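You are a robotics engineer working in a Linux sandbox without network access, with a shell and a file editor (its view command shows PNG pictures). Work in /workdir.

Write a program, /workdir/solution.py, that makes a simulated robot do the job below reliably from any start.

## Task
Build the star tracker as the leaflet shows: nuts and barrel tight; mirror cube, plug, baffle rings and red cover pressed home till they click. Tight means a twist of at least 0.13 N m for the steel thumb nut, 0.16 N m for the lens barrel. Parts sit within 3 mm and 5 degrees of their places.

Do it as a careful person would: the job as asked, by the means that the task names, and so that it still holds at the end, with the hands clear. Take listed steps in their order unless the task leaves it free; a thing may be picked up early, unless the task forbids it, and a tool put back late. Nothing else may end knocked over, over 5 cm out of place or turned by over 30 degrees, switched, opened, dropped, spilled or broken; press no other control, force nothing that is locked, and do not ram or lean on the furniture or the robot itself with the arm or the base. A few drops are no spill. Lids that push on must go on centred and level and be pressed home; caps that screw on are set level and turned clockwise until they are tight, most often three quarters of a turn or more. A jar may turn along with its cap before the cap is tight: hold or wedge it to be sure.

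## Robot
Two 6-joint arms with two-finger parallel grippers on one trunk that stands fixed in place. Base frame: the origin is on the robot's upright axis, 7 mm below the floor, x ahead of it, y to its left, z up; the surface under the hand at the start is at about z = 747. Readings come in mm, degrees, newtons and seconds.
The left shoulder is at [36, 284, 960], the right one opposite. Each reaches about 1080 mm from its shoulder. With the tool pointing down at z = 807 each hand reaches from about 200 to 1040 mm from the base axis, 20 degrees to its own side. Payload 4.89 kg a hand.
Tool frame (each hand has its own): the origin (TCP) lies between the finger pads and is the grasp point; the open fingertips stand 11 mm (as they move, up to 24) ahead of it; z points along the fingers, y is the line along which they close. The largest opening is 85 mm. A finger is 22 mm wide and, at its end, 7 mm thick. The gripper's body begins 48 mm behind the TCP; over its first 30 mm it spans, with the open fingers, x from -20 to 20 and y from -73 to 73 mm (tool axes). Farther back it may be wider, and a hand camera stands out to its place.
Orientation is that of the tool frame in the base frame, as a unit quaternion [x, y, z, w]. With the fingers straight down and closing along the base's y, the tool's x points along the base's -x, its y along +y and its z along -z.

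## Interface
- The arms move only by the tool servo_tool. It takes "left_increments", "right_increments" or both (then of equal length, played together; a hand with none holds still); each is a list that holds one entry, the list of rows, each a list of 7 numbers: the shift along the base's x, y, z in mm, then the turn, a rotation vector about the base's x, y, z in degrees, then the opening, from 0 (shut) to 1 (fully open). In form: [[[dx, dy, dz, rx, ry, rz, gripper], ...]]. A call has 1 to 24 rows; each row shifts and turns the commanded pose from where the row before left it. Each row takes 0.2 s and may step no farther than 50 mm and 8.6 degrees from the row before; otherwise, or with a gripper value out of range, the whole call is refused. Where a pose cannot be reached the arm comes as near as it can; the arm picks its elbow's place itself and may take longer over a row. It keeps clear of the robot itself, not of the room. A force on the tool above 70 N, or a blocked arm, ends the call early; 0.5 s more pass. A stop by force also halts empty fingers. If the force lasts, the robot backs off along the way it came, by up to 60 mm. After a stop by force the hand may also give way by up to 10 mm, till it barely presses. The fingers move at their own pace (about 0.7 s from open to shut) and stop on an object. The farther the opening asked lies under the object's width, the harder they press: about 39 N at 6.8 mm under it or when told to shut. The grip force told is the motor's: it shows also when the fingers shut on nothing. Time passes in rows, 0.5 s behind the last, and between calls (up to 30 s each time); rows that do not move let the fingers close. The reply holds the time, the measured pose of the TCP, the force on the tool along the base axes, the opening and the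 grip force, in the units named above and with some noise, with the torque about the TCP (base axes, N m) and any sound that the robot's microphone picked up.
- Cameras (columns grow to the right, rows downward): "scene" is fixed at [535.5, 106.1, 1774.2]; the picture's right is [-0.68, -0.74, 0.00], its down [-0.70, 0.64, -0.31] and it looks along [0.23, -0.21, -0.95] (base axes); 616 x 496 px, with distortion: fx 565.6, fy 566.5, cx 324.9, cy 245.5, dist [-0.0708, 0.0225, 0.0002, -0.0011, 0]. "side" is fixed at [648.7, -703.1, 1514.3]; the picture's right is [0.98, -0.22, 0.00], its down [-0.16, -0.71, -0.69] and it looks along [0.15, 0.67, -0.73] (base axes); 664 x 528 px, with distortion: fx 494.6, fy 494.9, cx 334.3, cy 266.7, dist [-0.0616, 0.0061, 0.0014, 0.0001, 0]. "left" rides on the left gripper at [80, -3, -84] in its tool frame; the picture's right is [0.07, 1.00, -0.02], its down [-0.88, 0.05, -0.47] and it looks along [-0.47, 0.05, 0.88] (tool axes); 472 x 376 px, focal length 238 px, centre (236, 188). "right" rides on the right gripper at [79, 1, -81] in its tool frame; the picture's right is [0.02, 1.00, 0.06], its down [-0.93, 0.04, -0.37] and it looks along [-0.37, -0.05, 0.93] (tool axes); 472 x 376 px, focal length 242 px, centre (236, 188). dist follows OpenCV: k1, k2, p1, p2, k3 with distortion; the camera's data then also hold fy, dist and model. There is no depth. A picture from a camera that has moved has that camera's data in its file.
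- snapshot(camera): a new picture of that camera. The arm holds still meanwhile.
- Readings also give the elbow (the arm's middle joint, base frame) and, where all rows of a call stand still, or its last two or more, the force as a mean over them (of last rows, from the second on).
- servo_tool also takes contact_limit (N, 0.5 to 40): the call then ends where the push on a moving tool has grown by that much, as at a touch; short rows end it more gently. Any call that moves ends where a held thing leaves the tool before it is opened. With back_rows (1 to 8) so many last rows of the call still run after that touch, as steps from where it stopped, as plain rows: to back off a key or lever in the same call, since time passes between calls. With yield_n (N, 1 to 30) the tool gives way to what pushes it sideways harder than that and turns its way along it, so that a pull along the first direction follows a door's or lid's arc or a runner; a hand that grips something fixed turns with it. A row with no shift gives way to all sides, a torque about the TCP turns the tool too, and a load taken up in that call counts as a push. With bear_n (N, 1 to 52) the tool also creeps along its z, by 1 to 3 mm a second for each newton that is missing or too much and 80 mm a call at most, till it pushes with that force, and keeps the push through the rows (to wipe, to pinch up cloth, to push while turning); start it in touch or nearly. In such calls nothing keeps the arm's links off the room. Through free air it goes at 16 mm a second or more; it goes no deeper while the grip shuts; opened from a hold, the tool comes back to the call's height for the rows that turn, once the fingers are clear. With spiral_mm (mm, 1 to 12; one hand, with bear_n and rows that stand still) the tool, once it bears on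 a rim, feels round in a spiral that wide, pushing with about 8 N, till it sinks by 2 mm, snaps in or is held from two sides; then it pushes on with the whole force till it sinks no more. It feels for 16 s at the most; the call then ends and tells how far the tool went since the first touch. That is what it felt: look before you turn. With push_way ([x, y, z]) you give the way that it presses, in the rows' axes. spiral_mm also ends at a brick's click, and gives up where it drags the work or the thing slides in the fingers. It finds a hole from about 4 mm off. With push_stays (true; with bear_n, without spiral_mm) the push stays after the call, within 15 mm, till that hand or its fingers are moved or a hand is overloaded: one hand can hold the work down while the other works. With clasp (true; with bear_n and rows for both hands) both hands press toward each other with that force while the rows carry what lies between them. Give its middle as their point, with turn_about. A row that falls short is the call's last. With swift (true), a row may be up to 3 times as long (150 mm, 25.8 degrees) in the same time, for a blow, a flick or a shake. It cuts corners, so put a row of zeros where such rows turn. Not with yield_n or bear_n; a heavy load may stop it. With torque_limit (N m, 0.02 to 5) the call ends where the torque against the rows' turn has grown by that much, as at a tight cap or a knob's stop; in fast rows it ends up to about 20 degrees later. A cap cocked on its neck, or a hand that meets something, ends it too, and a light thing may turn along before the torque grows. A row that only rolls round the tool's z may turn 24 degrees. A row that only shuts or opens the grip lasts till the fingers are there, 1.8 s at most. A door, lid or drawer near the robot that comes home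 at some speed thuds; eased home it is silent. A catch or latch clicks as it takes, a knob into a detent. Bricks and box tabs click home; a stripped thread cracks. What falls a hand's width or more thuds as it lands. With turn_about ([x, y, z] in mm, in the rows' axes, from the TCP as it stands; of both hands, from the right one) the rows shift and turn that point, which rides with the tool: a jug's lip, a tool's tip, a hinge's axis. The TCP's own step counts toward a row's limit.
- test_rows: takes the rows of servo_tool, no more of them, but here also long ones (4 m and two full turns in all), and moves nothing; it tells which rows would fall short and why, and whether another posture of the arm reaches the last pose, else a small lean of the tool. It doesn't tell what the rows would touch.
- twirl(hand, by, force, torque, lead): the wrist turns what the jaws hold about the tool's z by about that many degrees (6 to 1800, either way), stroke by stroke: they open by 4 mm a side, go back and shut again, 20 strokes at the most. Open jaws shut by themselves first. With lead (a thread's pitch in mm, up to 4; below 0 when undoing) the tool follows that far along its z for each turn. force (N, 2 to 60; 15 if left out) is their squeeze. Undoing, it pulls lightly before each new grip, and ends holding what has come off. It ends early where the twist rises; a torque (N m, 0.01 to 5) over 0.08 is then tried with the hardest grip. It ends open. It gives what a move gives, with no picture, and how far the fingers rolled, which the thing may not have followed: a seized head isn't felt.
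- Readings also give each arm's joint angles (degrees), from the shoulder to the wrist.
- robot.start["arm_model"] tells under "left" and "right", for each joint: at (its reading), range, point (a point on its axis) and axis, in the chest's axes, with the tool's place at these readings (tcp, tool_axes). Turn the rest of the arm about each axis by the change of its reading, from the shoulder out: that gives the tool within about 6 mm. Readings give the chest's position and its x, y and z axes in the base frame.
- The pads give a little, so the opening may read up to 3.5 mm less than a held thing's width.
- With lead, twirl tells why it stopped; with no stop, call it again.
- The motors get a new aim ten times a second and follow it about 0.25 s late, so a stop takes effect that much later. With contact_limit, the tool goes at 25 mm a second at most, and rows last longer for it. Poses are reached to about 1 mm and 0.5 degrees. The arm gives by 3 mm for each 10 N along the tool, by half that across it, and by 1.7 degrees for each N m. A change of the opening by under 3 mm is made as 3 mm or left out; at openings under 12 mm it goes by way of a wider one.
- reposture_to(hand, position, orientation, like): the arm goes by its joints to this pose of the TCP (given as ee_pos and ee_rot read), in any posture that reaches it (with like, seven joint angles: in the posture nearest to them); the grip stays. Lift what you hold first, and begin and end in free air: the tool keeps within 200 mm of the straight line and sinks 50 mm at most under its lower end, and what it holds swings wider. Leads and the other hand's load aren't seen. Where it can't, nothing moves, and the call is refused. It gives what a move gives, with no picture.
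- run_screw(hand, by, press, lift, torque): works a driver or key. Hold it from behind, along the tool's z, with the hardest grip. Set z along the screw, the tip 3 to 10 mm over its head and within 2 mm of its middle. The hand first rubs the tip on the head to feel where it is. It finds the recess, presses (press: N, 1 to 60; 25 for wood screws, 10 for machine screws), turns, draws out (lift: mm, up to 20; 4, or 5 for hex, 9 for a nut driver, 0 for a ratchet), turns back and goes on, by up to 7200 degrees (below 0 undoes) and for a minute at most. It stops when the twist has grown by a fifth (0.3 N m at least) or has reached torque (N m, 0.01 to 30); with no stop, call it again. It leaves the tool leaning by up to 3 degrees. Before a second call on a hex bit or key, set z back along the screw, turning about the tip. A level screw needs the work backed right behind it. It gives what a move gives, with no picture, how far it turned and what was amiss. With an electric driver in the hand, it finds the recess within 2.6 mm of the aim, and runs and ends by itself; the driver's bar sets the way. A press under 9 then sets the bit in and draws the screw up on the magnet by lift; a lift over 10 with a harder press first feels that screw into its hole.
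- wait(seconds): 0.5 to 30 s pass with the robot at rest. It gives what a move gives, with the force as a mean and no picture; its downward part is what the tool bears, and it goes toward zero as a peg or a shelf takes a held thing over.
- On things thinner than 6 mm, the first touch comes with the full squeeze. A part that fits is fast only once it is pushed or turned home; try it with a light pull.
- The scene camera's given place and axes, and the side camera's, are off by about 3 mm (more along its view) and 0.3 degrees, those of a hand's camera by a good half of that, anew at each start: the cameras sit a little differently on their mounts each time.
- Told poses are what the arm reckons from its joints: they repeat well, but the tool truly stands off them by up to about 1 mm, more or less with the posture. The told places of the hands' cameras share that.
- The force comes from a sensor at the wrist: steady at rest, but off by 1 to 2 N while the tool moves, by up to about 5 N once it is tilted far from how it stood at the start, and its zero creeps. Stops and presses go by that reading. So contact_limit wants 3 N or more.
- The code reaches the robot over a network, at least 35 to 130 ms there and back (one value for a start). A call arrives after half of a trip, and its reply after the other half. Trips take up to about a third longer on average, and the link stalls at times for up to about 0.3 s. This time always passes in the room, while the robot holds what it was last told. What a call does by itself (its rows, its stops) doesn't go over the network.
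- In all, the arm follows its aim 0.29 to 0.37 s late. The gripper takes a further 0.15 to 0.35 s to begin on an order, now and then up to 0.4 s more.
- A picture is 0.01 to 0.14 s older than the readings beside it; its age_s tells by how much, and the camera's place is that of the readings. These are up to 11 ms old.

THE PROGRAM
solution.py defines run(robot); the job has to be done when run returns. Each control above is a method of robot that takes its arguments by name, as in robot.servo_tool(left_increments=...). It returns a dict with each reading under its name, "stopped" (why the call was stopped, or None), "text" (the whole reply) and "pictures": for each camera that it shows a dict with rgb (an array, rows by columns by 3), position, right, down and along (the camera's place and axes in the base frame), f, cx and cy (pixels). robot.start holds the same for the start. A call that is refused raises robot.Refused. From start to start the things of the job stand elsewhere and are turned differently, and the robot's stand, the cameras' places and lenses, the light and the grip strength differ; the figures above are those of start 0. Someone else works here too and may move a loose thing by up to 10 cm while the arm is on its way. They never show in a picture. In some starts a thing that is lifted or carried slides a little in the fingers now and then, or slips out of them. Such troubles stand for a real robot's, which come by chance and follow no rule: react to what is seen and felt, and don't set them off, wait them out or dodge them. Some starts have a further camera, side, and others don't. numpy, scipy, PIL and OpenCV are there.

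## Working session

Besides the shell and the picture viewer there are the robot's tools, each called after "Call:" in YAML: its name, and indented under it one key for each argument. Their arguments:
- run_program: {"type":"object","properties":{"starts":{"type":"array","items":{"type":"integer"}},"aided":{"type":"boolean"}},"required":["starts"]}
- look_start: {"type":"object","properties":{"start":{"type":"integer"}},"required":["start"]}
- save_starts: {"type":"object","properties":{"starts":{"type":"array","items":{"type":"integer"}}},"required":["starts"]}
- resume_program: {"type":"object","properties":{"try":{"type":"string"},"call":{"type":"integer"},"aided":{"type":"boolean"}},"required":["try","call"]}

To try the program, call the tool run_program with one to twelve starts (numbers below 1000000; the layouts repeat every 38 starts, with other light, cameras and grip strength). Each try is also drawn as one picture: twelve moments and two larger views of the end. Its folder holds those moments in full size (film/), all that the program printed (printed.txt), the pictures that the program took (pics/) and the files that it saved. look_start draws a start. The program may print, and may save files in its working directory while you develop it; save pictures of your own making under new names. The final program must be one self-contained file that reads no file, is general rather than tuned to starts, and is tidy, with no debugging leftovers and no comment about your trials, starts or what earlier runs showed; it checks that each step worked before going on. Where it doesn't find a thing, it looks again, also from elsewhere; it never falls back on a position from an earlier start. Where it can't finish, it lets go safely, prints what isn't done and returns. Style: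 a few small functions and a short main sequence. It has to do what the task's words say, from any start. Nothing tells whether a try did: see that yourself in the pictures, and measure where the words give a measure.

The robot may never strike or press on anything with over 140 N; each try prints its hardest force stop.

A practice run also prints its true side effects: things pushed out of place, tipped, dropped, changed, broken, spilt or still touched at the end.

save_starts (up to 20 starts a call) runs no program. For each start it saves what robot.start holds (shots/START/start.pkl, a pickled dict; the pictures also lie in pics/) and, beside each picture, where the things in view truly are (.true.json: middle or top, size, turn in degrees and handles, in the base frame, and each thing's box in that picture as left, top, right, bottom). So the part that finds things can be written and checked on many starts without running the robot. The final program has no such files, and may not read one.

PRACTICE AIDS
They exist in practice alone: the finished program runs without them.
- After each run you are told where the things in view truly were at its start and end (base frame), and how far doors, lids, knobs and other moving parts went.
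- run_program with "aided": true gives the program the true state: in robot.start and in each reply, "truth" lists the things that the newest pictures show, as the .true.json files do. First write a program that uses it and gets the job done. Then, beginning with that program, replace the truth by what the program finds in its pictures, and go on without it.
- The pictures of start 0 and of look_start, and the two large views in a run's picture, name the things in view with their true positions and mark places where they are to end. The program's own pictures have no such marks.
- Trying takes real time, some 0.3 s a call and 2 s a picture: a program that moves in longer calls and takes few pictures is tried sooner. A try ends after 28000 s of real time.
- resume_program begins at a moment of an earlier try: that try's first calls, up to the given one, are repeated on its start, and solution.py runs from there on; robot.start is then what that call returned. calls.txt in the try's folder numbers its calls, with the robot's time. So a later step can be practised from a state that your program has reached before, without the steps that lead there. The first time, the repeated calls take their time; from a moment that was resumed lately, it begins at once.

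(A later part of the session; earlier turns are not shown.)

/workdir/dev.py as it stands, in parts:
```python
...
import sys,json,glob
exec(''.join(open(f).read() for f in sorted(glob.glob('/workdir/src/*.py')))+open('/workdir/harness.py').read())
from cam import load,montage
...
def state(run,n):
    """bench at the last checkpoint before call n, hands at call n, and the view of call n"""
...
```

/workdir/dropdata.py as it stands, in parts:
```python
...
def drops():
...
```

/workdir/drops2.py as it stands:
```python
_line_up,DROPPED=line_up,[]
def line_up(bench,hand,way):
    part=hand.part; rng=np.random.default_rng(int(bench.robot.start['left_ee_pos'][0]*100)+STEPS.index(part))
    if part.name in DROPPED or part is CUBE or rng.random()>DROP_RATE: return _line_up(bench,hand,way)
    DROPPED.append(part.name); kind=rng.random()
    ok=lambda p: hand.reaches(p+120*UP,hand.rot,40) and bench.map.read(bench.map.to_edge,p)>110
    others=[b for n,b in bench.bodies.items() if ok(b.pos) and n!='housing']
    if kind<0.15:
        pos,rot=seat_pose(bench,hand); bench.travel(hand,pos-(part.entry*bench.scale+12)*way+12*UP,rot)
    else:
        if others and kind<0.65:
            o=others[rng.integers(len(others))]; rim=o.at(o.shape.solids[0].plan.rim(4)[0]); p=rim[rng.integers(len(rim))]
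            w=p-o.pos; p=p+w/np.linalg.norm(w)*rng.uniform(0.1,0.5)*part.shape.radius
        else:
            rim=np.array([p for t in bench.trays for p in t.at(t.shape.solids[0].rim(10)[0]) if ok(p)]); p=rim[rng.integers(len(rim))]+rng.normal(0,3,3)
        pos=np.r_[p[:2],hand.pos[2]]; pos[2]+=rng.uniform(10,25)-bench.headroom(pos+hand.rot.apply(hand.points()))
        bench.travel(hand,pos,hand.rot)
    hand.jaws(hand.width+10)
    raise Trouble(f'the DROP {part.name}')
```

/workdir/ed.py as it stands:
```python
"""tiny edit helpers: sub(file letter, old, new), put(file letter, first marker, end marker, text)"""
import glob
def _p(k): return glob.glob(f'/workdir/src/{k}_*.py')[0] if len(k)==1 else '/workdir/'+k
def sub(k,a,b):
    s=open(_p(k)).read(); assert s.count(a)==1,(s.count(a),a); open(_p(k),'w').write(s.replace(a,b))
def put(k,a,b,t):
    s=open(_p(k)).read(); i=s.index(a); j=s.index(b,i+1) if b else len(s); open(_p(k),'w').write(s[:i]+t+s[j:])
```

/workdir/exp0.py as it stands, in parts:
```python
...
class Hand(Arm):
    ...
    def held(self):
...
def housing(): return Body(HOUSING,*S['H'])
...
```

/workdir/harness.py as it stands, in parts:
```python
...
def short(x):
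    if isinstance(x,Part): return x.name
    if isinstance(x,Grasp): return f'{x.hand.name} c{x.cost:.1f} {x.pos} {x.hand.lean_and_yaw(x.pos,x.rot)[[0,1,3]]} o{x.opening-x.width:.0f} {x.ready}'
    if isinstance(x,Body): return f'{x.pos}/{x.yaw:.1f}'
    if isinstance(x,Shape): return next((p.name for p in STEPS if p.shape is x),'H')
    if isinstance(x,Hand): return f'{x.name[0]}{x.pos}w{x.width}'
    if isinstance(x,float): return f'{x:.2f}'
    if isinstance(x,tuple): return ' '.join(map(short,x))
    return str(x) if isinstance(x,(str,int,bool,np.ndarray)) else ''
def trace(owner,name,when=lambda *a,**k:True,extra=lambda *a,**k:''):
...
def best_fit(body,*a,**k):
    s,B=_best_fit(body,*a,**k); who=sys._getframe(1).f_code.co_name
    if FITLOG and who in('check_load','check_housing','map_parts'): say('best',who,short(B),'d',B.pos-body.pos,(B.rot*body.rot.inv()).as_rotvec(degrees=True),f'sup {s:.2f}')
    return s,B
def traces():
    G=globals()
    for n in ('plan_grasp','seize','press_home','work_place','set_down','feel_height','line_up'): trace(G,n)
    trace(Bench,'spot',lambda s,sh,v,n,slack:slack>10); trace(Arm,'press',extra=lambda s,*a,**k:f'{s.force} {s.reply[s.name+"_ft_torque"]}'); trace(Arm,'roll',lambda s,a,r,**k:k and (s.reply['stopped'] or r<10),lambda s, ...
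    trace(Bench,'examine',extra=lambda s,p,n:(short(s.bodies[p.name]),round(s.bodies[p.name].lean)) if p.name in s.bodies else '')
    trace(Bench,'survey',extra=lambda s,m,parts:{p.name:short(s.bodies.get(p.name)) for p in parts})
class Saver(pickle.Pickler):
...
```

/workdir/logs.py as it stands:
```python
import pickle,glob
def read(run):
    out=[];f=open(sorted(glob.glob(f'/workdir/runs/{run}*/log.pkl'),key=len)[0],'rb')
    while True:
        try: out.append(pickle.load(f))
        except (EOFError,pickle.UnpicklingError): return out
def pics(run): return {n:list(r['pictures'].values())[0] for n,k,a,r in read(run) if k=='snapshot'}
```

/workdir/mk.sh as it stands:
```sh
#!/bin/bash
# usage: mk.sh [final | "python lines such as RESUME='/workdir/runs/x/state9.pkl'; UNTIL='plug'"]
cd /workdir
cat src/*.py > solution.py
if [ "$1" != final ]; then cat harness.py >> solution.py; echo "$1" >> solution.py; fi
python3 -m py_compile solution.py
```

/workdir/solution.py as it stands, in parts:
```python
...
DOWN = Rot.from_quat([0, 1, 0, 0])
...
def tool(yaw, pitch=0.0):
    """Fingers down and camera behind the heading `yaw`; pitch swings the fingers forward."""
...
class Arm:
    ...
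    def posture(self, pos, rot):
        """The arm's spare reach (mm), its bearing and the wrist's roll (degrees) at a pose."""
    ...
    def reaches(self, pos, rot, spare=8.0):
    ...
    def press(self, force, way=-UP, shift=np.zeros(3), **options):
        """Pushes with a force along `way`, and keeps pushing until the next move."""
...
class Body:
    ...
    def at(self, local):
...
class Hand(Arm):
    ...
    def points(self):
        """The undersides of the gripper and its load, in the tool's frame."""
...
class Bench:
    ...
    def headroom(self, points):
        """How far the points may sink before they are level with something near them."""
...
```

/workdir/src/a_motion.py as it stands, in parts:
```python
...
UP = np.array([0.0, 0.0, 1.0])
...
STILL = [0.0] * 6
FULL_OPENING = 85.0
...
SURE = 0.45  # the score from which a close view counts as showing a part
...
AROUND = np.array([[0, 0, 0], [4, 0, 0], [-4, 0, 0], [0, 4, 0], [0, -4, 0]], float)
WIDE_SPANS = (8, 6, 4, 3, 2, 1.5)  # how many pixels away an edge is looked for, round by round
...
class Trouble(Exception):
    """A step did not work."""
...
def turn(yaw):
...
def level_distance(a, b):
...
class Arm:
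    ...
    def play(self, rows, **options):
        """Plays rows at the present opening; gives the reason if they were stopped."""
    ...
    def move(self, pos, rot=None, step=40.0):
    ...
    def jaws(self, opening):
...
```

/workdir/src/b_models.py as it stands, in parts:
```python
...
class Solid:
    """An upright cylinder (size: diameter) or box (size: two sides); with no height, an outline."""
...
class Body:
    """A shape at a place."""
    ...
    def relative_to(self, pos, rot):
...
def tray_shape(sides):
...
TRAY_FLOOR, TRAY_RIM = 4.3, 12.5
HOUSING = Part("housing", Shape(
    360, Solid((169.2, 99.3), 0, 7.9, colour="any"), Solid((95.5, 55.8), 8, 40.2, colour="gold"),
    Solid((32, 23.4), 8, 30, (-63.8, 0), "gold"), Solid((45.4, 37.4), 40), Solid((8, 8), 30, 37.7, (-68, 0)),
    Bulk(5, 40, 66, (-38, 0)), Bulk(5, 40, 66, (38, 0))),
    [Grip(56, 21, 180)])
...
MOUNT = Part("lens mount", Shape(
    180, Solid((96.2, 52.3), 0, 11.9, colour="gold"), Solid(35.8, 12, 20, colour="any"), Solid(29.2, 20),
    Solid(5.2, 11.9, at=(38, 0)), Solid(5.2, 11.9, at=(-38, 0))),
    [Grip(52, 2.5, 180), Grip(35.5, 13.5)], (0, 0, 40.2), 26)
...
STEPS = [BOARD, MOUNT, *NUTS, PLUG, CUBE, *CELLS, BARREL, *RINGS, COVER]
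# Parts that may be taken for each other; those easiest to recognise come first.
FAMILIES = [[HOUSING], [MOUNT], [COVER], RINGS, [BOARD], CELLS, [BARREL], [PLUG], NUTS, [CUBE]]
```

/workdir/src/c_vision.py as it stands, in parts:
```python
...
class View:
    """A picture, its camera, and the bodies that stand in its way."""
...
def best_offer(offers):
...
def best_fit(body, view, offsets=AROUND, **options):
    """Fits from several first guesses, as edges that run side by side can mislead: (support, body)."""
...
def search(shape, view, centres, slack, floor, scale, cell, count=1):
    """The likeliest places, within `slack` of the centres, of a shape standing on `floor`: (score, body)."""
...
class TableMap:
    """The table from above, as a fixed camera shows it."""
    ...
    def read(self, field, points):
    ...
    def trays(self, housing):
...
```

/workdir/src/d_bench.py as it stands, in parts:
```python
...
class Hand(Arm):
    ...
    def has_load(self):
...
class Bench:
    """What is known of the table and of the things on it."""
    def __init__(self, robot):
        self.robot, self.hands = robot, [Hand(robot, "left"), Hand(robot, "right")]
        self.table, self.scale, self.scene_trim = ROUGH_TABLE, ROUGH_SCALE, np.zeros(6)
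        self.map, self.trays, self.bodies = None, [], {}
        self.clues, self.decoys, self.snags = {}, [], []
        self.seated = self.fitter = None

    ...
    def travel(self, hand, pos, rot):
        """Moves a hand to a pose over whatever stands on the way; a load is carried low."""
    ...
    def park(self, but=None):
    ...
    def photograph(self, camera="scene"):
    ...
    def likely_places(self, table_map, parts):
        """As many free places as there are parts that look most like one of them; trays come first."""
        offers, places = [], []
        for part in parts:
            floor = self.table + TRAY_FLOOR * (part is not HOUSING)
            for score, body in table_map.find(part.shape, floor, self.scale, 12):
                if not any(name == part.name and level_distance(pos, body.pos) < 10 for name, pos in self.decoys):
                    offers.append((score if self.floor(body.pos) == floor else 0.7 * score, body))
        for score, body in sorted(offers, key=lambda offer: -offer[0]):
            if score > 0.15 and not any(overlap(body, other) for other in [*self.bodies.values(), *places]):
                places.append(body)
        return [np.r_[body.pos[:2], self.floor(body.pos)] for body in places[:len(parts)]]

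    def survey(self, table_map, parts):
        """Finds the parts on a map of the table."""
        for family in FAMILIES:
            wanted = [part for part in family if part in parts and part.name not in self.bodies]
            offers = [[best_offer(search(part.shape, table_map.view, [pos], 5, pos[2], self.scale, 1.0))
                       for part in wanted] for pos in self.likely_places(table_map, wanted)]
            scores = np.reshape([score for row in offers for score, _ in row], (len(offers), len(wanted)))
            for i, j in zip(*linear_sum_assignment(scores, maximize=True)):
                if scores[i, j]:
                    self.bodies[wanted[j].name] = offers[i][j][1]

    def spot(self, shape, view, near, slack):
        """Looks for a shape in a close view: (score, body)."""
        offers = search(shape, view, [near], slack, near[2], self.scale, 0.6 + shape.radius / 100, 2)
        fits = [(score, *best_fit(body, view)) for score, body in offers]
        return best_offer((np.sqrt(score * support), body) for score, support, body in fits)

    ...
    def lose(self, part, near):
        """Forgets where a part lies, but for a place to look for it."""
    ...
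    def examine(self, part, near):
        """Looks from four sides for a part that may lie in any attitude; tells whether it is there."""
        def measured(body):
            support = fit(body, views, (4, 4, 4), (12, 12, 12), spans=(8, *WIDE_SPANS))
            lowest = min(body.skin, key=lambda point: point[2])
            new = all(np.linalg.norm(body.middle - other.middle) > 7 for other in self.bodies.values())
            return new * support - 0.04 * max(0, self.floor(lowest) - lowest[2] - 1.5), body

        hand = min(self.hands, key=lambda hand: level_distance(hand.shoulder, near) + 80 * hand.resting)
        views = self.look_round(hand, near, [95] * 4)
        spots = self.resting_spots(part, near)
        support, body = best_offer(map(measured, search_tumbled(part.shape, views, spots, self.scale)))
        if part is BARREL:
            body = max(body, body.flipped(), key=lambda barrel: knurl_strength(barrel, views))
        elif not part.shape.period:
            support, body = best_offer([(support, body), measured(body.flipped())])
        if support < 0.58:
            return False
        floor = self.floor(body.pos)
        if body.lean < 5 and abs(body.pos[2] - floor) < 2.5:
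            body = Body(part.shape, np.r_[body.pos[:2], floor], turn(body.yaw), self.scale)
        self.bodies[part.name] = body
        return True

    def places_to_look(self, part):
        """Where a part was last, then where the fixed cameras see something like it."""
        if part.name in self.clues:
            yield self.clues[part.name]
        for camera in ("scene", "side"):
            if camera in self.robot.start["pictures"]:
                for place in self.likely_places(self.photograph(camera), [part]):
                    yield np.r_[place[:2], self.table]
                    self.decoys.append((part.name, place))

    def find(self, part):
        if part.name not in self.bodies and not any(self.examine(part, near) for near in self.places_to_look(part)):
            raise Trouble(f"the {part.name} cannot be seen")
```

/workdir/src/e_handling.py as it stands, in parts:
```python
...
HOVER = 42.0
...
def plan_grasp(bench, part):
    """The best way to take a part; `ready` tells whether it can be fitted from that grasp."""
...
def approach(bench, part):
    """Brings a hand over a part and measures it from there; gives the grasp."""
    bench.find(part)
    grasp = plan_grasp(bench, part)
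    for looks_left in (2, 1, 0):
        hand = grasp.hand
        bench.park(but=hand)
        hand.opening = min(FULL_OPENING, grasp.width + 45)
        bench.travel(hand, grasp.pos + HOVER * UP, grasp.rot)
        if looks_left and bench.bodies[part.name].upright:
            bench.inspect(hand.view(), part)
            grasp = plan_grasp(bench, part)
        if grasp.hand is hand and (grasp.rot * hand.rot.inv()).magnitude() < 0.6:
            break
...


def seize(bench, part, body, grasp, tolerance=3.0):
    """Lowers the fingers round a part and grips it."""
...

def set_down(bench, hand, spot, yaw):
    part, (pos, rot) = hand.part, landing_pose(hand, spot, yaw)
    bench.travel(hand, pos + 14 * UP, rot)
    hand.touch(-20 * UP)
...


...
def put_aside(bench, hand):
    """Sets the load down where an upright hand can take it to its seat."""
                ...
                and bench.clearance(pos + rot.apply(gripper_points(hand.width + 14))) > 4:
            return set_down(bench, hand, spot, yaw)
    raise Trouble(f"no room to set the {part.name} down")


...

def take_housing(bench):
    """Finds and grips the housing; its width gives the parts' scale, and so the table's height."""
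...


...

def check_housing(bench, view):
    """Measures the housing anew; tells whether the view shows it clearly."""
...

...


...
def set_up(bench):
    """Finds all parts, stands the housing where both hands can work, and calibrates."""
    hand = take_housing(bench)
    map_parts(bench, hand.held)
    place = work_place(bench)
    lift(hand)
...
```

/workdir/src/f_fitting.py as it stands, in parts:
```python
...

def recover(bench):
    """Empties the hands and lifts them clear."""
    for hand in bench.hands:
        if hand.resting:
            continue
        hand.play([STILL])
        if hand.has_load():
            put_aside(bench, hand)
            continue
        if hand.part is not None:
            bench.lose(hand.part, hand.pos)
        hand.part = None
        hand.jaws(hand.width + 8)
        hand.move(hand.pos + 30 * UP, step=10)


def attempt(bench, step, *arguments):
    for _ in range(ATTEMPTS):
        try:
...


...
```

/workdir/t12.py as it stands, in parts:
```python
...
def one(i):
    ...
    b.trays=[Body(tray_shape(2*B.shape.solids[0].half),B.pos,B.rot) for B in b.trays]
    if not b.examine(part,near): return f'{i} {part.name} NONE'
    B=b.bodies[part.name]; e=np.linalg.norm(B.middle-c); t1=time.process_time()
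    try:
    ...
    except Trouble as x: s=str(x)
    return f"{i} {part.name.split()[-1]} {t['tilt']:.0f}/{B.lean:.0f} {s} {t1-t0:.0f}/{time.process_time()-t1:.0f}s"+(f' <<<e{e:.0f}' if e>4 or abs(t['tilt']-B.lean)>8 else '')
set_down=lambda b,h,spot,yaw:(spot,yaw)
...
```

```bash
cd /workdir && python3 - <<'EOF'
from ed import *
put('e','def take_housing','def check_housing','''def sight_housing(bench):
    """Finds the housing in the scene and measures it from close by; gives the place it was seen from."""
    table_map = bench.photograph()
    _, body = best_offer(table_map.find(HOUSING.shape, bench.table, bench.scale, 12))
    if body is None:
        raise Trouble("the housing cannot be seen")
    bench.bodies[HOUSING.name] = body
    if not bench.surveyed:
        bench.map, bench.trays = table_map, table_map.trays(body)
    grasp = plan_grasp(bench, HOUSING)
    grasp.hand.opening = FULL_OPENING
    bench.travel(grasp.hand, grasp.pos + (1.3 + 0.5 * bench.surveyed) * HOVER * UP, grasp.rot)
    view = grasp.hand.view()
    _, seen = best_offer(bench.spot(HOUSING.shape, view, body.pos + rise * UP, 35) for rise in range(-24, 33, 8))
    heights = np.outer((-6, -3, 0, 3, 6), UP)
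    support, body = best_fit(seen or body, view, heights, shift=(3, 3, 5), spans=WIDE_SPANS)
    tipped_support, tipped = best_fit(body, view, np.vstack([2 * heights, 2 * AROUND[1:]]), shift=(4, 4, 5),
                                      tilt=(10, 10, 5), spans=(14, 12, 10, *WIDE_SPANS))
    if tipped_support > support + 0.05 and tipped.lean > 2:
        support, body = tipped_support, tipped
    if support < 0.6:
        raise Trouble("the housing is not where it seemed to be")
    bench.bodies[HOUSING.name] = body
    return view.eye


def take_housing(bench):
    grasp = plan_grasp(bench, HOUSING)
    bench.park(but=grasp.hand)
    bench.travel(grasp.hand, grasp.pos + HOVER * UP, grasp.rot)
    return seize(bench, HOUSING, bench.housing, grasp._replace(opening=74), tolerance=7)


def gauge_scale(bench, hand, eye):
    """The gripped housing's width gives the parts' scale, and so its distance from the eye and the table's height."""
    bench.scale, body = hand.width / HOUSING.grips[0].width, hand.held
    body = Body(body.shape, eye + (body.pos - eye) * bench.scale / body.scale, body.rot, bench.scale)
    bench.table, hand.load = body.pos[2], body.relative_to(hand.pos, hand.rot)


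def map_parts(bench, housing):
    """Corrects the scene camera by the housing's measured place, then finds the trays and the parts."""
    view = bench.map.view
    _, seen = best_offer(search(housing.shape, view, [housing.pos], 40, bench.table, bench.scale, 1.5))
    if seen is None or best_fit(seen, view)[0] < SURE:
        raise Trouble("the housing has been moved")
    bench.scene_trim[:3] += view.told_axes @ (housing.pos - seen.pos)
    if level_distance(housing.pos, seen.pos) > 16:
        raise Trouble("the housing may have been moved")
    bench.map = TableMap(view, bench.table + 8)
    bench.bodies[HOUSING.name], bench.trays = housing, bench.map.trays(housing)
    bench.survey()
    del bench.bodies[HOUSING.name]


''')
sub('e','''    hand = take_housing(bench)
    map_parts(bench, hand.held)
''','''    eye = sight_housing(bench)
    hand = take_housing(bench)
    if not bench.surveyed:
        gauge_scale(bench, hand, eye)
        map_parts(bench, hand.held)
''')
put('d','    def survey(self','    def spot(','''    def survey(self):
        """Finds the loose parts on the map of the table."""
        for family in FAMILIES:
            offers = [[best_offer(search(part.shape, self.map.view, [pos], 5, pos[2], self.scale, 1.0))
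                       for part in family] for pos in self.likely_places(self.map, family)]
            scores = np.reshape([score for row in offers for score, _ in row], (len(offers), len(family)))
            for i, j in zip(*linear_sum_assignment(scores, maximize=True)):
                if scores[i, j]:
                    self.bodies[family[j].name] = offers[i][j][1]
        self.surveyed = True

''')
sub('d','''        offers, places = [], []
        for part in parts:
            floor = self.table + TRAY_FLOOR * (part is not HOUSING)
''','''        offers, places, floor = [], [], self.table + TRAY_FLOOR
        for part in parts:
''')
sub('d','''self.map, self.trays, self.bodies = None, [], {}''','''self.map, self.trays, self.bodies, self.surveyed = None, [], {}, False''')
sub('b','FAMILIES = [[HOUSING], [MOUNT]','FAMILIES = [[MOUNT]')
sub('b',''' Solid((45.4, 37.4), 40),''','')
put('f','def recover','def attempt','''def recover(bench):
    """Empties the hands and lifts them clear; what they held is looked at afresh."""
    for hand in bench.hands:
        if hand.resting:
            continue
        hand.play([STILL])
        part, near = hand.part, hand.pos
        if hand.has_load() and hand.held.pos[2] > bench.table + 5:
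            near = put_aside(bench, hand)
        else:
            hand.part = None
            hand.jaws(hand.width + 8)
            hand.move(hand.pos + 30 * UP, step=10)
        if part is not None:
            bench.lose(part, near)


''')
sub('e','''            return set_down(bench, hand, spot, yaw)
''','''            set_down(bench, hand, spot, yaw)
            return spot
''')
EOF
grep -n "held\b" src/e_handling.py | head; sed -n '/^def seize/,/^def lift/p' src/e_handling.py | tail -9
```

```text
105:    """The tool's pose with its load on a spot: upright, or on its side if it is not held by its top end."""
120:    if hand.held.lean > 30:
237:    bench.scale, body = hand.width / HOUSING.grips[0].width, hand.held
298:        map_parts(bench, hand.held)
    if grasp.ready and not part.shape.period:
        body.rot = turn(hand.yaw)
    hand.part, hand.load, hand.squeezed = part, body.relative_to(hand.pos, hand.rot), hand.width
    if grasp.ready:
        hand.load.pos[1], hand.load.rot = 0, DOWN.inv() * turn(90 * round((180 - hand.load.yaw) / 90))
    return hand


def lift(hand):
```

```bash
cd /workdir && python3 - <<'EOF'
from ed import *
sub('d','''any attitude; tells whether it is there."""''','''any attitude: (support, body)."""''')
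put('d','        if support < 0.58:','    def places_to_look','''        floor = self.floor(body.pos)
        if body.lean < 5 and abs(body.pos[2] - floor) < 2.5:
            body = Body(part.shape, np.r_[body.pos[:2], floor], turn(body.yaw), self.scale)
        return support, body

''')
put('d','    def find(self, part):',None,'''    def find(self, part):
        """Looks for a lost part until it is seen clearly, or else wherever it might be."""
        support, body = 0.0, None
        for near in self.places_to_look(part):
            support, body = best_offer([(support, body), self.examine(part, near)])
            if support > 0.58:
                break
        if support < SURE:
            raise Trouble(f"the {part.name} cannot be seen")
        self.bodies[part.name] = body
''')
sub('e','''    bench.find(part)
''','''    if part.name not in bench.bodies:
        bench.find(part)
''')
sub('harness.py',"""trace(Bench,'examine',extra=lambda s,p,n:(short(s.bodies[p.name]),round(s.bodies[p.name].lean)) if p.name in s.bodies else '')""","""trace(Bench,'examine')""")
sub('harness.py',"""extra=lambda s,m,parts:{p.name:short(s.bodies.get(p.name)) for p in parts})""","""extra=lambda s:{p.name:short(s.bodies.get(p.name)) for p in STEPS})""")
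sub('harness.py',"""return f'{x.pos}/{x.yaw:.1f}'""","""return f'{x.pos}/{x.yaw:.1f}'+(f'/L{x.lean:.0f}' if x.lean>0.5 else '')""")
sub('harness.py',"""'check_housing','map_parts')""","""'check_housing','map_parts','sight_housing')""")
sub('t12.py',"""    if not b.examine(part,near): return f'{i} {part.name} NONE'
    B=b.bodies[part.name];""","""    sup,B=b.examine(part,near); b.bodies[part.name]=B;""")
sub('t12.py',"""{B.lean:.0f} {s} {t1-t0:.0f}/{time.process_time()-t1:.0f}s""","""{B.lean:.0f} s{sup:.2f}""")
EOF
python3 t12.py
cat > t18.py <<'EOF'
exec(open('dev.py').read())
from multiprocessing import Pool
cv2.setNumThreads(1)
def one(d):
    run=d.split('/')[1]; L=read(run)
    class R: start=L[0][3]
    b=Bench(R); snaps=[(n,a['camera'],r['pictures'][a['camera']]) for n,k,a,r in L[:14] if k=='snapshot']
    b.photograph=lambda:TableMap(View(snaps[0][2],b.scene_trim),b.table+8); b.travel=lambda *a:None
    v=state(run,snaps[1][0])[2]
    for h in b.hands: h.view=lambda:v
    log=[]; bf=globals()['best_fit']
    def spy(*a,**k):
        r=bf(*a,**k)
        if 'shift' in k: log.append(f'{r[0]:.2f}/{r[1].lean:.1f}')
        return r
    globals()['best_fit']=spy
    try: sight_housing(b)
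    except Trouble as t: log.append(str(t))
    globals()['best_fit']=bf
    return run[-2:]+' '+' '.join(log)
print(' | '.join(Pool(2).map(one,sorted(glob.glob('runs/01[679]*')))))
EOF
python3 t18.py
```

```text
10 0.98/0.0 0.96/0.4 | 11 0.90/0.0 0.88/0.5 | 12 0.91/0.0 0.96/0.7 | 13 0.85/0.0 0.87/0.7 | 15 0.79/0.0 0.81/0.3 | 18 0.84/0.0 0.87/0.7 | t3 1.00/0.0 1.00/0.5 | 31 0.82/0.0 0.82/0.2 | t4 0.85/0.0 0.88/0.8 | t6 0.86/0.0 0.83/0.7 | t7 0.91/0.0 0.90/0.6 | t9 0.98/0.0 0.98/0.4 | 39 0.87/0.0 0.87/0.6 | 54 0.83/0.0 0.83/0.4 | 55 0.74/0.0 0.72/1.0 | 57 0.89/0.0 0.86/0.4 | 58 0.84/0.0 0.81/0.1 | 59 0.75/0.0 0.79/0.7 | 60 0.94/0.0 0.95/0.3 | 61 0.88/0.0 0.81/0.5 | 63 0.95/0.0 0.88/0.3 | 64 0.95/0.0 0.92/0.5 | 65 0.91/0.0 0.91/0.6 | 66 0.88/0.0 0.92/0.5 | 29 0.95/0.0 0.96/0.5 | 30 0.85/0.0 0.84/0.2 | 32 0.88/0.0 0.89/0.4 | 33 0.99/0.0 0.99/0.2 | 35 0.82/0.0 0.83/0.7 | 36 0.92/0.0 0.95/0.9multiprocessing.pool.RemoteTraceback: 
"""
Traceback (most recent call last):
  File "/workdir/t12.py", line 14, in one
    spot,yaw=put_aside(b,h); s+=f'>{slant(landing_pose(h,spot,yaw)[1].apply(-UP)):.0f} d{level_distance(spot,g.pos):.0f}'
    ^^^^^^^^
ValueError: too many values to unpack (expected 2)
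"""

The above exception was the direct cause of the following exception:

Traceback (most recent call last):
  File "/workdir/t12.py", line 19, in <module>
    print(' | '.join(Pool(2).map(one,I)))
                     ~~~~~~~~~~~^^^^^^^
ValueError: too many values to unpack (expected 2)
```

```bash
cd /workdir && cat > t19.py <<'EOF'
exec(open('/workdir/dropdata.py').read())
from multiprocessing import Pool
cv2.setNumThreads(1)
D=drops()
def one(i):
    d,b,part,near,views,scene,t,bodies=D[i]; c=np.array(t['centre'])
    b.bodies={n:Body(next(p.shape for p in [HOUSING]+STEPS if p.name==n),B.pos,B.rot,B.scale) for n,B in bodies.items() if n[-1]!='x'}; b.look_round=lambda *a:views; b.clues={}
    b.trays=[Body(tray_shape(2*B.shape.solids[0].half),B.pos,B.rot) for B in b.trays]
    sup,B=b.examine(part,near); e=np.linalg.norm(B.middle-c)
    # a part that is not there
    others=[p for p in STEPS if p.name in b.bodies and level_distance(b.bodies[p.name].pos,near)>220]
    f=''
    if others:
        o=others[i%len(others)]; b.bodies[part.name]=B; del b.bodies[o.name]; f=f' no-{o.name.split()[-1]} {b.examine(o,near)[0]:.2f}'
    return f"{part.name.split()[-1]} {sup:.2f}"+(f' <<e{e:.0f} d{level_distance(c,near):.0f}' if e>4 else '')+f
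print(' | '.join(Pool(2).map(one,range(39))))
EOF
python3 t19.py
```

```text
mount 0.86 no-barrel 0.38 | nut 0.79 no-ring 0.33 | ring 0.71 no-plug 0.46 | cell 0.80 no-ring 0.31 | cover 0.79 no-cell 0.48 | barrel 0.79 no-ring 0.29 | cell 0.89 no-ring 0.44 | cube 0.84 no-ring 0.37 | mount 0.82 no-plug 0.43 | nut 0.86 no-ring 0.35 | ring 0.58 <<e9 d8 no-barrel 0.26 | cell 0.81 no-ring 0.43 | cover 0.84 no-cell 0.38 | barrel 0.89 no-cell 0.38 | cell 0.82 no-ring 0.41 | cube 0.73 no-ring 0.34 | mount 0.81 no-cell 0.48 | ring 0.92 no-ring 0.42 | cell 0.86 no-cell 0.44 | cover 0.77 no-cell 0.33 | board 0.92 no-ring 0.25 | barrel 0.82 no-ring 0.31 | mount 0.85 no-ring 0.39 | nut 0.70 no-cover 0.36 | ring 0.82 no-board 0.22 | cell 0.80 no-barrel 0.36 | cover 0.73 no-cell 0.43 | board 0.94 no-ring 0.28 | barrel 0.79 no-ring 0.28 | cube 0.61 no-ring 0.33 | nut 0.68 no-ring 0.35 | mount 0.88 no-ring 0.35 | nut 0.83 no-nut 0.51 | ring 0.93 no-nut 0.69 | cover 0.86 no-plug 0.55 | board 0.90 no-ring 0.32 | barrel 0.85 no-cell 0.50 | cell 0.91 no-ring 0.36 | cube 0.87 no-ring 0.41
```

```bash
cd /workdir && python3 - <<'EOF'
from ed import *
sub('d','''            if support > 0.58:
                break
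        if support < SURE:''','''            if support > 0.6:
                break
        if support < 0.5:''')
EOF
cat > drops3.py <<'EOF'

_set_down,_push_plug=set_down,push_plug
def set_down(bench,hand,spot,yaw):
    if hand.part is not HOUSING or 'housing' in DROPPED: return _set_down(bench,hand,spot,yaw)
    DROPPED.append('housing'); rng=np.random.default_rng(int(bench.robot.start['left_ee_pos'][0]*100))
    rim=np.array([p for t in bench.trays for p in t.at(t.shape.solids[0].rim(10)[0]) if hand.reaches(p+120*UP,hand.rot,40)])
    p=rim[np.argsort(level_distance(rim,(hand.pos+spot)/2))[rng.integers(12)]]
    w=(spot-p)*[1,1,0]; p=p+w/np.linalg.norm(w)*rng.uniform(5,40)
    rot=tool(hand.posture(p,DOWN)[1]+rng.uniform(-90,90))
    pos=np.r_[p[:2],hand.pos[2]]; pos[2]+=12-bench.headroom(pos+rot.apply(hand.points()))
    bench.travel(hand,pos,rot); hand.jaws(hand.width+10)
    raise Trouble('the DROP housing')
def push_plug(bench,hand,way):
    if 'weak' in DROPPED: return _push_plug(bench,hand,way)
    DROPPED.append('weak'); press=hand.press
    hand.press=lambda f,*a,**k: press(f,*a,**k) if f<10 else None
    try: _push_plug(bench,hand,way)
    finally: del hand.press
EOF
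sed -i 's/rng.random()>DROP_RATE:/rng.random()>DROP_RATE*(bool(part.twist)):/' drops2.py
./mk.sh "DROP_RATE=0.8" && cat drops2.py drops3.py >> solution.py && python3 -m py_compile solution.py
```

```text
(no output)
```

Call:
run_program:
  starts: [40,41,42,43,44,45,46,47]

```text
start 40: the program ran to its end; ended at 1329 s after 618 calls; force stops 0; side effects: none; picture: runs/020_start40/film.png
truly, at the start (base frame, mm): tracker housing middle [772.0, -188.0, 768.0], turned -94.0 degrees; detector board middle [830.0, 13.0, 746.0], turned -153.0 degrees; lens mount middle [860.0, 132.0, 749.0], turned -105.0 degrees; purple lens cell middle [788.0, 189.0, 747.0], turned 107.0 degrees; green lens cell middle [766.0, 136.0, 747.0], turned -102.0 degrees; blue lens cell middle [762.0, 82.0, 747.0], turned -86.0 degrees; red lens cell middle [734.0, -6.0, 747.0], turned 109.0 degrees; steel thumb nut middle [678.0, -19.0, 749.0], turned -55.0 degrees; steel thumb nut middle [655.0, 77.0, 749.0], turned -135.0 degrees; lens barrel middle [723.0, -353.0, 770.0], turned 97.0 degrees; smallest baffle ring middle [700.0, -433.0, 750.0], turned 153.0 degrees; small baffle ring middle [777.0, -570.0, 750.0], turned -171.0 degrees; large baffle ring middle [815.0, -396.0, 750.0], turned 37.0 degrees; largest baffle ring middle [808.0, -463.0, 750.0], turned -71.0 degrees; baffle cover middle [666.0, -552.0, 747.0], turned 57.0 degrees; mirror cube middle [659.0, 131.0, 748.0], turned -106.0 degrees
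truly, at the end (base frame, mm): tracker housing middle [696.0, -112.0, 768.0], turned 177.0 degrees; detector board middle [696.0, -112.0, 777.0], turned 177.0 degrees; lens mount middle [696.0, -112.0, 785.0], turned 177.0 degrees; purple lens cell middle [696.0, -112.0, 798.0], turned 72.0 degrees; green lens cell middle [696.0, -113.0, 809.0], turned -105.0 degrees; blue lens cell middle [696.0, -113.0, 819.0], turned -74.0 degrees; red lens cell middle [697.0, -112.0, 830.0], turned -178.0 degrees; steel thumb nut middle [733.0, -114.0, 796.0], turned -82.0 degrees; steel thumb nut middle [659.0, -110.0, 796.0], turned 113.0 degrees; lens barrel middle [696.0, -112.0, 818.0], turned -153.0 degrees; smallest baffle ring middle [696.0, -112.0, 854.0], turned 149.0 degrees; small baffle ring middle [696.0, -112.0, 869.0], turned -160.0 degrees; large baffle ring middle [696.0, -112.0, 885.0], turned -8.0 degrees; largest baffle ring middle [696.0, -112.0, 901.0], turned -59.0 degrees; baffle cover middle [696.0, -112.0, 914.0], turned -6.0 degrees; mirror cube middle [763.0, -115.0, 774.0], turned -93.0 degrees
DROP housing | DROP far thumb nut | DROP near thumb nut | plug missed its socket | The star tracker is built. |

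start 41: the program ran to its end; ended at 381 s after 99 calls; force stops 0; side effects: none; picture: runs/020_start41/film.png
truly, at the start (base frame, mm): tracker housing middle [654.0, -80.0, 765.0], turned -112.0 degrees; detector board middle [925.0, 93.0, 745.0], turned -139.0 degrees; lens mount middle [948.0, 200.0, 748.0], turned 90.0 degrees; purple lens cell middle [864.0, 224.0, 746.0], turned -123.0 degrees; green lens cell middle [852.0, 158.0, 746.0], turned -79.0 degrees; blue lens cell middle [828.0, 102.0, 746.0], turned -176.0 degrees; red lens cell middle [868.0, 277.0, 746.0], turned 130.0 degrees; steel thumb nut middle [798.0, 205.0, 748.0], turned -75.0 degrees; steel thumb nut middle [764.0, 168.0, 748.0], turned -20.0 degrees; lens barrel middle [655.0, -233.0, 767.0], turned -54.0 degrees; smallest baffle ring middle [797.0, -423.0, 749.0], turned -93.0 degrees; small baffle ring middle [753.0, -236.0, 749.0], turned -172.0 degrees; large baffle ring middle [777.0, -348.0, 749.0], turned 63.0 degrees; largest baffle ring middle [633.0, -338.0, 749.0], turned -23.0 degrees; baffle cover middle [684.0, -426.0, 746.0], turned 25.0 degrees; mirror cube middle [782.0, 78.0, 747.0], turned 76.0 degrees
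truly, at the end (base frame, mm): tracker housing middle [743.0, 30.0, 775.0], turned -160.0 degrees; detector board middle [925.0, 93.0, 745.0], turned -139.0 degrees; lens mount middle [948.0, 200.0, 748.0], turned 90.0 degrees; purple lens cell middle [864.0, 224.0, 746.0], turned -123.0 degrees; green lens cell middle [852.0, 158.0, 746.0], turned -79.0 degrees; blue lens cell middle [828.0, 102.0, 746.0], turned -176.0 degrees; red lens cell middle [868.0, 277.0, 746.0], turned 130.0 degrees; steel thumb nut middle [798.0, 205.0, 748.0], turned -75.0 degrees; steel thumb nut middle [764.0, 168.0, 748.0], turned -20.0 degrees; lens barrel middle [655.0, -233.0, 767.0], turned -54.0 degrees; smallest baffle ring middle [797.0, -423.0, 749.0], turned -93.0 degrees; small baffle ring middle [753.0, -236.0, 749.0], turned -172.0 degrees; large baffle ring middle [777.0, -348.0, 749.0], turned 63.0 degrees; largest baffle ring middle [633.0, -338.0, 749.0], turned -23.0 degrees; baffle cover middle [684.0, -426.0, 746.0], turned 25.0 degrees; mirror cube middle [795.0, 104.0, 748.0], turned 8.0 degrees
DROP housing | housing is not where it seemed to be | housing is not where it seemed to be | housing is not where it seemed to be | housing is not where it seemed to be | housing is not where it seemed to be | housing is not where it seemed to be | housing is not where it seemed to be | housing is not where it seemed to be | housing is not where it seemed to be | Not done: detector board, lens mount, far thumb nut, near thumb nut, plug, mirror cube, purple lens cell, green lens cell, blue lens cell, red lens ce |

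start 42: the program ran to its end; ended at 675 s after 211 calls; force stops 0; side effects: none; picture: runs/020_start42/film.png
truly, at the start (base frame, mm): tracker housing middle [763.0, 72.0, 762.0], turned 156.0 degrees; detector board middle [815.0, 235.0, 742.0], turned 91.0 degrees; lens mount middle [815.0, 375.0, 744.0], turned 57.0 degrees; purple lens cell middle [730.0, 215.0, 743.0], turned -97.0 degrees; green lens cell middle [718.0, 343.0, 743.0], turned 152.0 degrees; blue lens cell middle [712.0, 287.0, 743.0], turned 148.0 degrees; red lens cell middle [724.0, 417.0, 743.0], turned -150.0 degrees; steel thumb nut middle [651.0, 203.0, 744.0], turned 173.0 degrees; steel thumb nut middle [648.0, 263.0, 744.0], turned 111.0 degrees; lens barrel middle [759.0, -231.0, 764.0], turned -84.0 degrees; smallest baffle ring middle [939.0, -301.0, 745.0], turned 154.0 degrees; small baffle ring middle [780.0, -304.0, 745.0], turned -25.0 degrees; large baffle ring middle [859.0, -162.0, 745.0], turned 30.0 degrees; largest baffle ring middle [926.0, -222.0, 745.0], turned 71.0 degrees; baffle cover middle [819.0, -380.0, 743.0], turned -76.0 degrees; mirror cube middle [681.0, 324.0, 743.0], turned 13.0 degrees
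truly, at the end (base frame, mm): tracker housing middle [763.0, -13.0, 762.0], turned -180.0 degrees; detector board middle [815.0, 235.0, 742.0], turned 91.0 degrees; lens mount middle [815.0, 375.0, 744.0], turned 57.0 degrees; purple lens cell middle [727.0, 221.0, 743.0], turned -95.0 degrees; green lens cell middle [718.0, 343.0, 743.0], turned 152.0 degrees; blue lens cell middle [712.0, 287.0, 743.0], turned 148.0 degrees; red lens cell middle [724.0, 417.0, 743.0], turned -150.0 degrees; steel thumb nut middle [651.0, 203.0, 744.0], turned 173.0 degrees; steel thumb nut middle [648.0, 263.0, 744.0], turned 111.0 degrees; lens barrel middle [759.0, -231.0, 764.0], turned -84.0 degrees; smallest baffle ring middle [939.0, -301.0, 745.0], turned 154.0 degrees; small baffle ring middle [780.0, -304.0, 745.0], turned -25.0 degrees; large baffle ring middle [859.0, -162.0, 745.0], turned 30.0 degrees; largest baffle ring middle [926.0, -222.0, 745.0], turned 71.0 degrees; baffle cover middle [819.0, -380.0, 743.0], turned -76.0 degrees; mirror cube middle [681.0, 324.0, 743.0], turned 13.0 degrees
DROP housing | detector board is not where it seemed to be | detector board cannot be seen | detector board cannot be seen | detector board is out of reach | detector board cannot be seen | detector board cannot be seen | detector board cannot be seen | detector board cannot be seen | detector board cannot be seen | detector board cannot be seen | Not done: detector board, lens mount, far thumb nut, near thumb nut, plug, mirror cube, purple lens cell, green lens cell, blue lens cell, red lens ce |

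start 43: the program ran to its end; ended at 392 s after 99 calls; force stops 0; side effects: none; picture: runs/020_start43/film.png
truly, at the start (base frame, mm): tracker housing middle [841.0, 15.0, 770.0], turned 73.0 degrees; detector board middle [846.0, 215.0, 749.0], turned 0.0 degrees; lens mount middle [882.0, 377.0, 751.0], turned -131.0 degrees; purple lens cell middle [739.0, 233.0, 750.0], turned -94.0 degrees; green lens cell middle [775.0, 380.0, 750.0], turned 151.0 degrees; blue lens cell middle [744.0, 307.0, 750.0], turned 121.0 degrees; red lens cell middle [797.0, 429.0, 750.0], turned 111.0 degrees; steel thumb nut middle [647.0, 273.0, 751.0], turned 81.0 degrees; steel thumb nut middle [669.0, 328.0, 751.0], turned -127.0 degrees; lens barrel middle [805.0, -174.0, 772.0], turned 23.0 degrees; smallest baffle ring middle [803.0, -281.0, 752.0], turned -97.0 degrees; small baffle ring middle [981.0, -288.0, 752.0], turned 134.0 degrees; large baffle ring middle [903.0, -143.0, 752.0], turned 163.0 degrees; largest baffle ring middle [931.0, -235.0, 752.0], turned -87.0 degrees; baffle cover middle [855.0, -339.0, 750.0], turned -20.0 degrees; mirror cube middle [704.0, 368.0, 751.0], turned -160.0 degrees
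truly, at the end (base frame, mm): tracker housing middle [769.0, -100.0, 799.0], turned -32.0 degrees; detector board middle [846.0, 215.0, 749.0], turned 0.0 degrees; lens mount middle [882.0, 377.0, 751.0], turned -131.0 degrees; purple lens cell middle [739.0, 233.0, 750.0], turned -94.0 degrees; green lens cell middle [775.0, 380.0, 750.0], turned 151.0 degrees; blue lens cell middle [744.0, 307.0, 750.0], turned 121.0 degrees; red lens cell middle [797.0, 429.0, 750.0], turned 111.0 degrees; steel thumb nut middle [647.0, 273.0, 751.0], turned 81.0 degrees; steel thumb nut middle [669.0, 328.0, 751.0], turned -127.0 degrees; lens barrel middle [825.0, -204.0, 772.0], turned -24.0 degrees; smallest baffle ring middle [803.0, -281.0, 752.0], turned -97.0 degrees; small baffle ring middle [981.0, -288.0, 752.0], turned 134.0 degrees; large baffle ring middle [903.0, -144.0, 752.0], turned 163.0 degrees; largest baffle ring middle [931.0, -236.0, 752.0], turned -87.0 degrees; baffle cover middle [855.0, -339.0, 750.0], turned -20.0 degrees; mirror cube middle [704.0, 368.0, 751.0], turned -160.0 degrees
DROP housing | housing is not where it seemed to be | housing is not where it seemed to be | housing is not where it seemed to be | housing is not where it seemed to be | housing is not where it seemed to be | housing is not where it seemed to be | housing is not where it seemed to be | housing is not where it seemed to be | housing is not where it seemed to be | Not done: detector board, lens mount, far thumb nut, near thumb nut, plug, mirror cube, purple lens cell, green lens cell, blue lens cell, red lens ce |

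start 44: the program ran to its end; ended at 1270 s after 604 calls; force stops 0; side effects: none; picture: runs/020_start44/film.png
truly, at the start (base frame, mm): tracker housing middle [790.0, 41.0, 779.0], turned 90.0 degrees; detector board middle [931.0, 204.0, 758.0], turned 22.0 degrees; lens mount middle [948.0, 334.0, 761.0], turned -95.0 degrees; purple lens cell middle [827.0, 230.0, 759.0], turned -29.0 degrees; green lens cell middle [865.0, 277.0, 759.0], turned -166.0 degrees; blue lens cell middle [871.0, 390.0, 759.0], turned 82.0 degrees; red lens cell middle [889.0, 329.0, 759.0], turned 8.0 degrees; steel thumb nut middle [742.0, 241.0, 760.0], turned 121.0 degrees; steel thumb nut middle [762.0, 279.0, 760.0], turned -1.0 degrees; lens barrel middle [724.0, -184.0, 781.0], turned -88.0 degrees; smallest baffle ring middle [709.0, -279.0, 762.0], turned -118.0 degrees; small baffle ring middle [849.0, -365.0, 762.0], turned 23.0 degrees; large baffle ring middle [691.0, -339.0, 762.0], turned -148.0 degrees; largest baffle ring middle [889.0, -190.0, 762.0], turned -28.0 degrees; baffle cover middle [849.0, -271.0, 759.0], turned -175.0 degrees; mirror cube middle [805.0, 346.0, 760.0], turned -114.0 degrees
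truly, at the end (base frame, mm): tracker housing middle [759.0, -29.0, 779.0], turned -177.0 degrees; detector board middle [759.0, -30.0, 788.0], turned 3.0 degrees; lens mount middle [759.0, -29.0, 795.0], turned -177.0 degrees; purple lens cell middle [759.0, -29.0, 808.0], turned -26.0 degrees; green lens cell middle [760.0, -30.0, 819.0], turned 167.0 degrees; blue lens cell middle [760.0, -30.0, 829.0], turned 54.0 degrees; red lens cell middle [759.0, -30.0, 840.0], turned -4.0 degrees; steel thumb nut middle [722.0, -31.0, 807.0], turned -66.0 degrees; steel thumb nut middle [796.0, -28.0, 807.0], turned -173.0 degrees; lens barrel middle [759.0, -29.0, 828.0], turned 134.0 degrees; smallest baffle ring middle [760.0, -29.0, 863.0], turned -145.0 degrees; small baffle ring middle [760.0, -29.0, 879.0], turned 28.0 degrees; large baffle ring middle [760.0, -29.0, 894.0], turned -85.0 degrees; largest baffle ring middle [760.0, -29.0, 910.0], turned -101.0 degrees; baffle cover middle [760.0, -29.0, 923.0], turned -172.0 degrees; mirror cube middle [825.0, -26.0, 785.0], turned -87.0 degrees
DROP housing | fingers met something beside the lens mount | DROP near thumb nut | plug missed its socket | lens barrel is not where it seemed to be | The star tracker is built. |

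start 45: the program ran to its end; ended at 353 s after 81 calls; force stops 0; side effects: none; picture: runs/020_start45/film.png
truly, at the start (base frame, mm): tracker housing middle [689.0, 162.0, 775.0], turned 5.0 degrees; detector board middle [820.0, 305.0, 753.0], turned -68.0 degrees; lens mount middle [869.0, 432.0, 756.0], turned -111.0 degrees; purple lens cell middle [773.0, 393.0, 754.0], turned -35.0 degrees; green lens cell middle [741.0, 333.0, 754.0], turned -111.0 degrees; blue lens cell middle [813.0, 504.0, 754.0], turned -169.0 degrees; red lens cell middle [790.0, 451.0, 754.0], turned -34.0 degrees; steel thumb nut middle [689.0, 320.0, 756.0], turned -106.0 degrees; steel thumb nut middle [690.0, 417.0, 756.0], turned 143.0 degrees; lens barrel middle [775.0, -95.0, 776.0], turned 9.0 degrees; smallest baffle ring middle [885.0, -275.0, 757.0], turned -142.0 degrees; small baffle ring middle [770.0, -194.0, 757.0], turned 39.0 degrees; large baffle ring middle [918.0, -102.0, 757.0], turned 169.0 degrees; largest baffle ring middle [771.0, -262.0, 757.0], turned -39.0 degrees; baffle cover middle [895.0, -208.0, 754.0], turned 114.0 degrees; mirror cube middle [746.0, 441.0, 755.0], turned 8.0 degrees
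truly, at the end (base frame, mm): tracker housing middle [705.0, -86.0, 803.0], turned -65.0 degrees; detector board middle [820.0, 305.0, 753.0], turned -68.0 degrees; lens mount middle [869.0, 432.0, 756.0], turned -111.0 degrees; purple lens cell middle [773.0, 393.0, 754.0], turned -35.0 degrees; green lens cell middle [741.0, 333.0, 754.0], turned -111.0 degrees; blue lens cell middle [813.0, 504.0, 754.0], turned -169.0 degrees; red lens cell middle [790.0, 451.0, 754.0], turned -34.0 degrees; steel thumb nut middle [689.0, 320.0, 756.0], turned -106.0 degrees; steel thumb nut middle [690.0, 417.0, 756.0], turned 143.0 degrees; lens barrel middle [795.0, -132.0, 776.0], turned 29.0 degrees; smallest baffle ring middle [886.0, -275.0, 757.0], turned -142.0 degrees; small baffle ring middle [770.0, -194.0, 757.0], turned 39.0 degrees; large baffle ring middle [918.0, -102.0, 757.0], turned 169.0 degrees; largest baffle ring middle [771.0, -262.0, 757.0], turned -39.0 degrees; baffle cover middle [895.0, -208.0, 754.0], turned 114.0 degrees; mirror cube middle [746.0, 441.0, 755.0], turned 8.0 degrees
DROP housing | housing is out of reach | housing is out of reach | housing is out of reach | housing is out of reach | housing is out of reach | housing is out of reach | housing is out of reach | housing is out of reach | housing is not where it seemed to be | Not done: detector board, lens mount, far thumb nut, near thumb nut, plug, mirror cube, purple lens cell, green lens cell, blue lens cell, red lens ce |

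start 46: the program ran to its end; ended at 1839 s after 839 calls; force stops 0; side effects: none; picture: runs/020_start46/film.png
truly, at the start (base frame, mm): tracker housing middle [884.0, -253.0, 762.0], turned 175.0 degrees; detector board middle [983.0, 24.0, 742.0], turned -151.0 degrees; lens mount middle [988.0, 202.0, 745.0], turned 68.0 degrees; purple lens cell middle [919.0, 165.0, 743.0], turned 14.0 degrees; green lens cell middle [916.0, 113.0, 743.0], turned 20.0 degrees; blue lens cell middle [895.0, 49.0, 743.0], turned -95.0 degrees; red lens cell middle [901.0, 215.0, 743.0], turned 89.0 degrees; steel thumb nut middle [826.0, 58.0, 745.0], turned 94.0 degrees; steel thumb nut middle [806.0, 100.0, 745.0], turned 147.0 degrees; lens barrel middle [671.0, -329.0, 765.0], turned -2.0 degrees; smallest baffle ring middle [779.0, -543.0, 746.0], turned 99.0 degrees; small baffle ring middle [644.0, -452.0, 746.0], turned 57.0 degrees; large baffle ring middle [765.0, -450.0, 746.0], turned 111.0 degrees; largest baffle ring middle [651.0, -552.0, 746.0], turned 8.0 degrees; baffle cover middle [807.0, -357.0, 743.0], turned -69.0 degrees; mirror cube middle [814.0, 155.0, 744.0], turned 68.0 degrees
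truly, at the end (base frame, mm): tracker housing middle [724.0, -82.0, 762.0], turned 166.0 degrees; detector board middle [725.0, -82.0, 771.0], turned 167.0 degrees; lens mount middle [725.0, -82.0, 778.0], turned -14.0 degrees; purple lens cell middle [725.0, -82.0, 790.0], turned 0.0 degrees; green lens cell middle [725.0, -81.0, 800.0], turned 5.0 degrees; blue lens cell middle [724.0, -81.0, 811.0], turned -94.0 degrees; red lens cell middle [724.0, -81.0, 821.0], turned 75.0 degrees; steel thumb nut middle [759.0, -90.0, 789.0], turned -166.0 degrees; steel thumb nut middle [690.0, -73.0, 789.0], turned -75.0 degrees; lens barrel middle [725.0, -82.0, 809.0], turned 30.0 degrees; smallest baffle ring middle [725.0, -82.0, 843.0], turned 116.0 degrees; small baffle ring middle [725.0, -82.0, 858.0], turned 59.0 degrees; large baffle ring middle [725.0, -82.0, 873.0], turned 113.0 degrees; largest baffle ring middle [725.0, -82.0, 888.0], turned 84.0 degrees; baffle cover middle [725.0, -82.0, 900.0], turned -7.0 degrees; mirror cube middle [786.0, -97.0, 768.0], turned 76.0 degrees
DROP housing | left  row 20 (left hand): the held thing left the tool | right  row 12 (right hand): the held thing left the tool | DROP far thumb nut | DROP near thumb nut | fingers missed the near thumb nut | fingers missed the near thumb nut | near thumb nut is not where it seemed to be | fingers missed the near thumb nut | plug missed its socket | DROP lens barrel | The star tracker is built. |

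start 47: the program ran to its end; ended at 1400 s after 691 calls; force stops 0; side effects: none; picture: runs/020_start47/film.png
truly, at the start (base frame, mm): tracker housing middle [717.0, 23.0, 781.0], turned -114.0 degrees; detector board middle [874.0, 206.0, 760.0], turned 48.0 degrees; lens mount middle [846.0, 373.0, 763.0], turned -92.0 degrees; purple lens cell middle [805.0, 193.0, 761.0], turned 31.0 degrees; green lens cell middle [738.0, 402.0, 761.0], turned 135.0 degrees; blue lens cell middle [761.0, 301.0, 761.0], turned 100.0 degrees; red lens cell middle [781.0, 241.0, 761.0], turned -122.0 degrees; steel thumb nut middle [695.0, 194.0, 762.0], turned 173.0 degrees; steel thumb nut middle [686.0, 226.0, 762.0], turned 164.0 degrees; lens barrel middle [717.0, -202.0, 783.0], turned 84.0 degrees; smallest baffle ring middle [780.0, -273.0, 764.0], turned 27.0 degrees; small baffle ring middle [904.0, -300.0, 764.0], turned -61.0 degrees; large baffle ring middle [825.0, -162.0, 764.0], turned 87.0 degrees; largest baffle ring middle [790.0, -352.0, 764.0], turned -45.0 degrees; baffle cover middle [869.0, -245.0, 761.0], turned -121.0 degrees; mirror cube middle [688.0, 325.0, 762.0], turned 119.0 degrees
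truly, at the end (base frame, mm): tracker housing middle [764.0, -30.0, 781.0], turned -165.0 degrees; detector board middle [764.0, -30.0, 790.0], turned 15.0 degrees; lens mount middle [764.0, -30.0, 798.0], turned -165.0 degrees; purple lens cell middle [765.0, -30.0, 810.0], turned 106.0 degrees; green lens cell middle [765.0, -30.0, 821.0], turned 52.0 degrees; blue lens cell middle [765.0, -31.0, 832.0], turned 115.0 degrees; red lens cell middle [764.0, -30.0, 842.0], turned -108.0 degrees; steel thumb nut middle [800.0, -21.0, 809.0], turned 83.0 degrees; steel thumb nut middle [728.0, -40.0, 809.0], turned -24.0 degrees; lens barrel middle [764.0, -30.0, 830.0], turned -135.0 degrees; smallest baffle ring middle [764.0, -30.0, 865.0], turned 41.0 degrees; small baffle ring middle [764.0, -30.0, 881.0], turned -32.0 degrees; large baffle ring middle [764.0, -30.0, 897.0], turned 98.0 degrees; largest baffle ring middle [764.0, -30.0, 912.0], turned -32.0 degrees; baffle cover middle [764.0, -30.0, 925.0], turned -122.0 degrees; mirror cube middle [828.0, -13.0, 787.0], turned -165.0 degrees
DROP housing | DROP far thumb nut | DROP near thumb nut | fingers missed the near thumb nut | fingers missed the near thumb nut | plug missed its socket | lens barrel is not where it seemed to be | DROP lens barrel | The star tracker is built. |
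```

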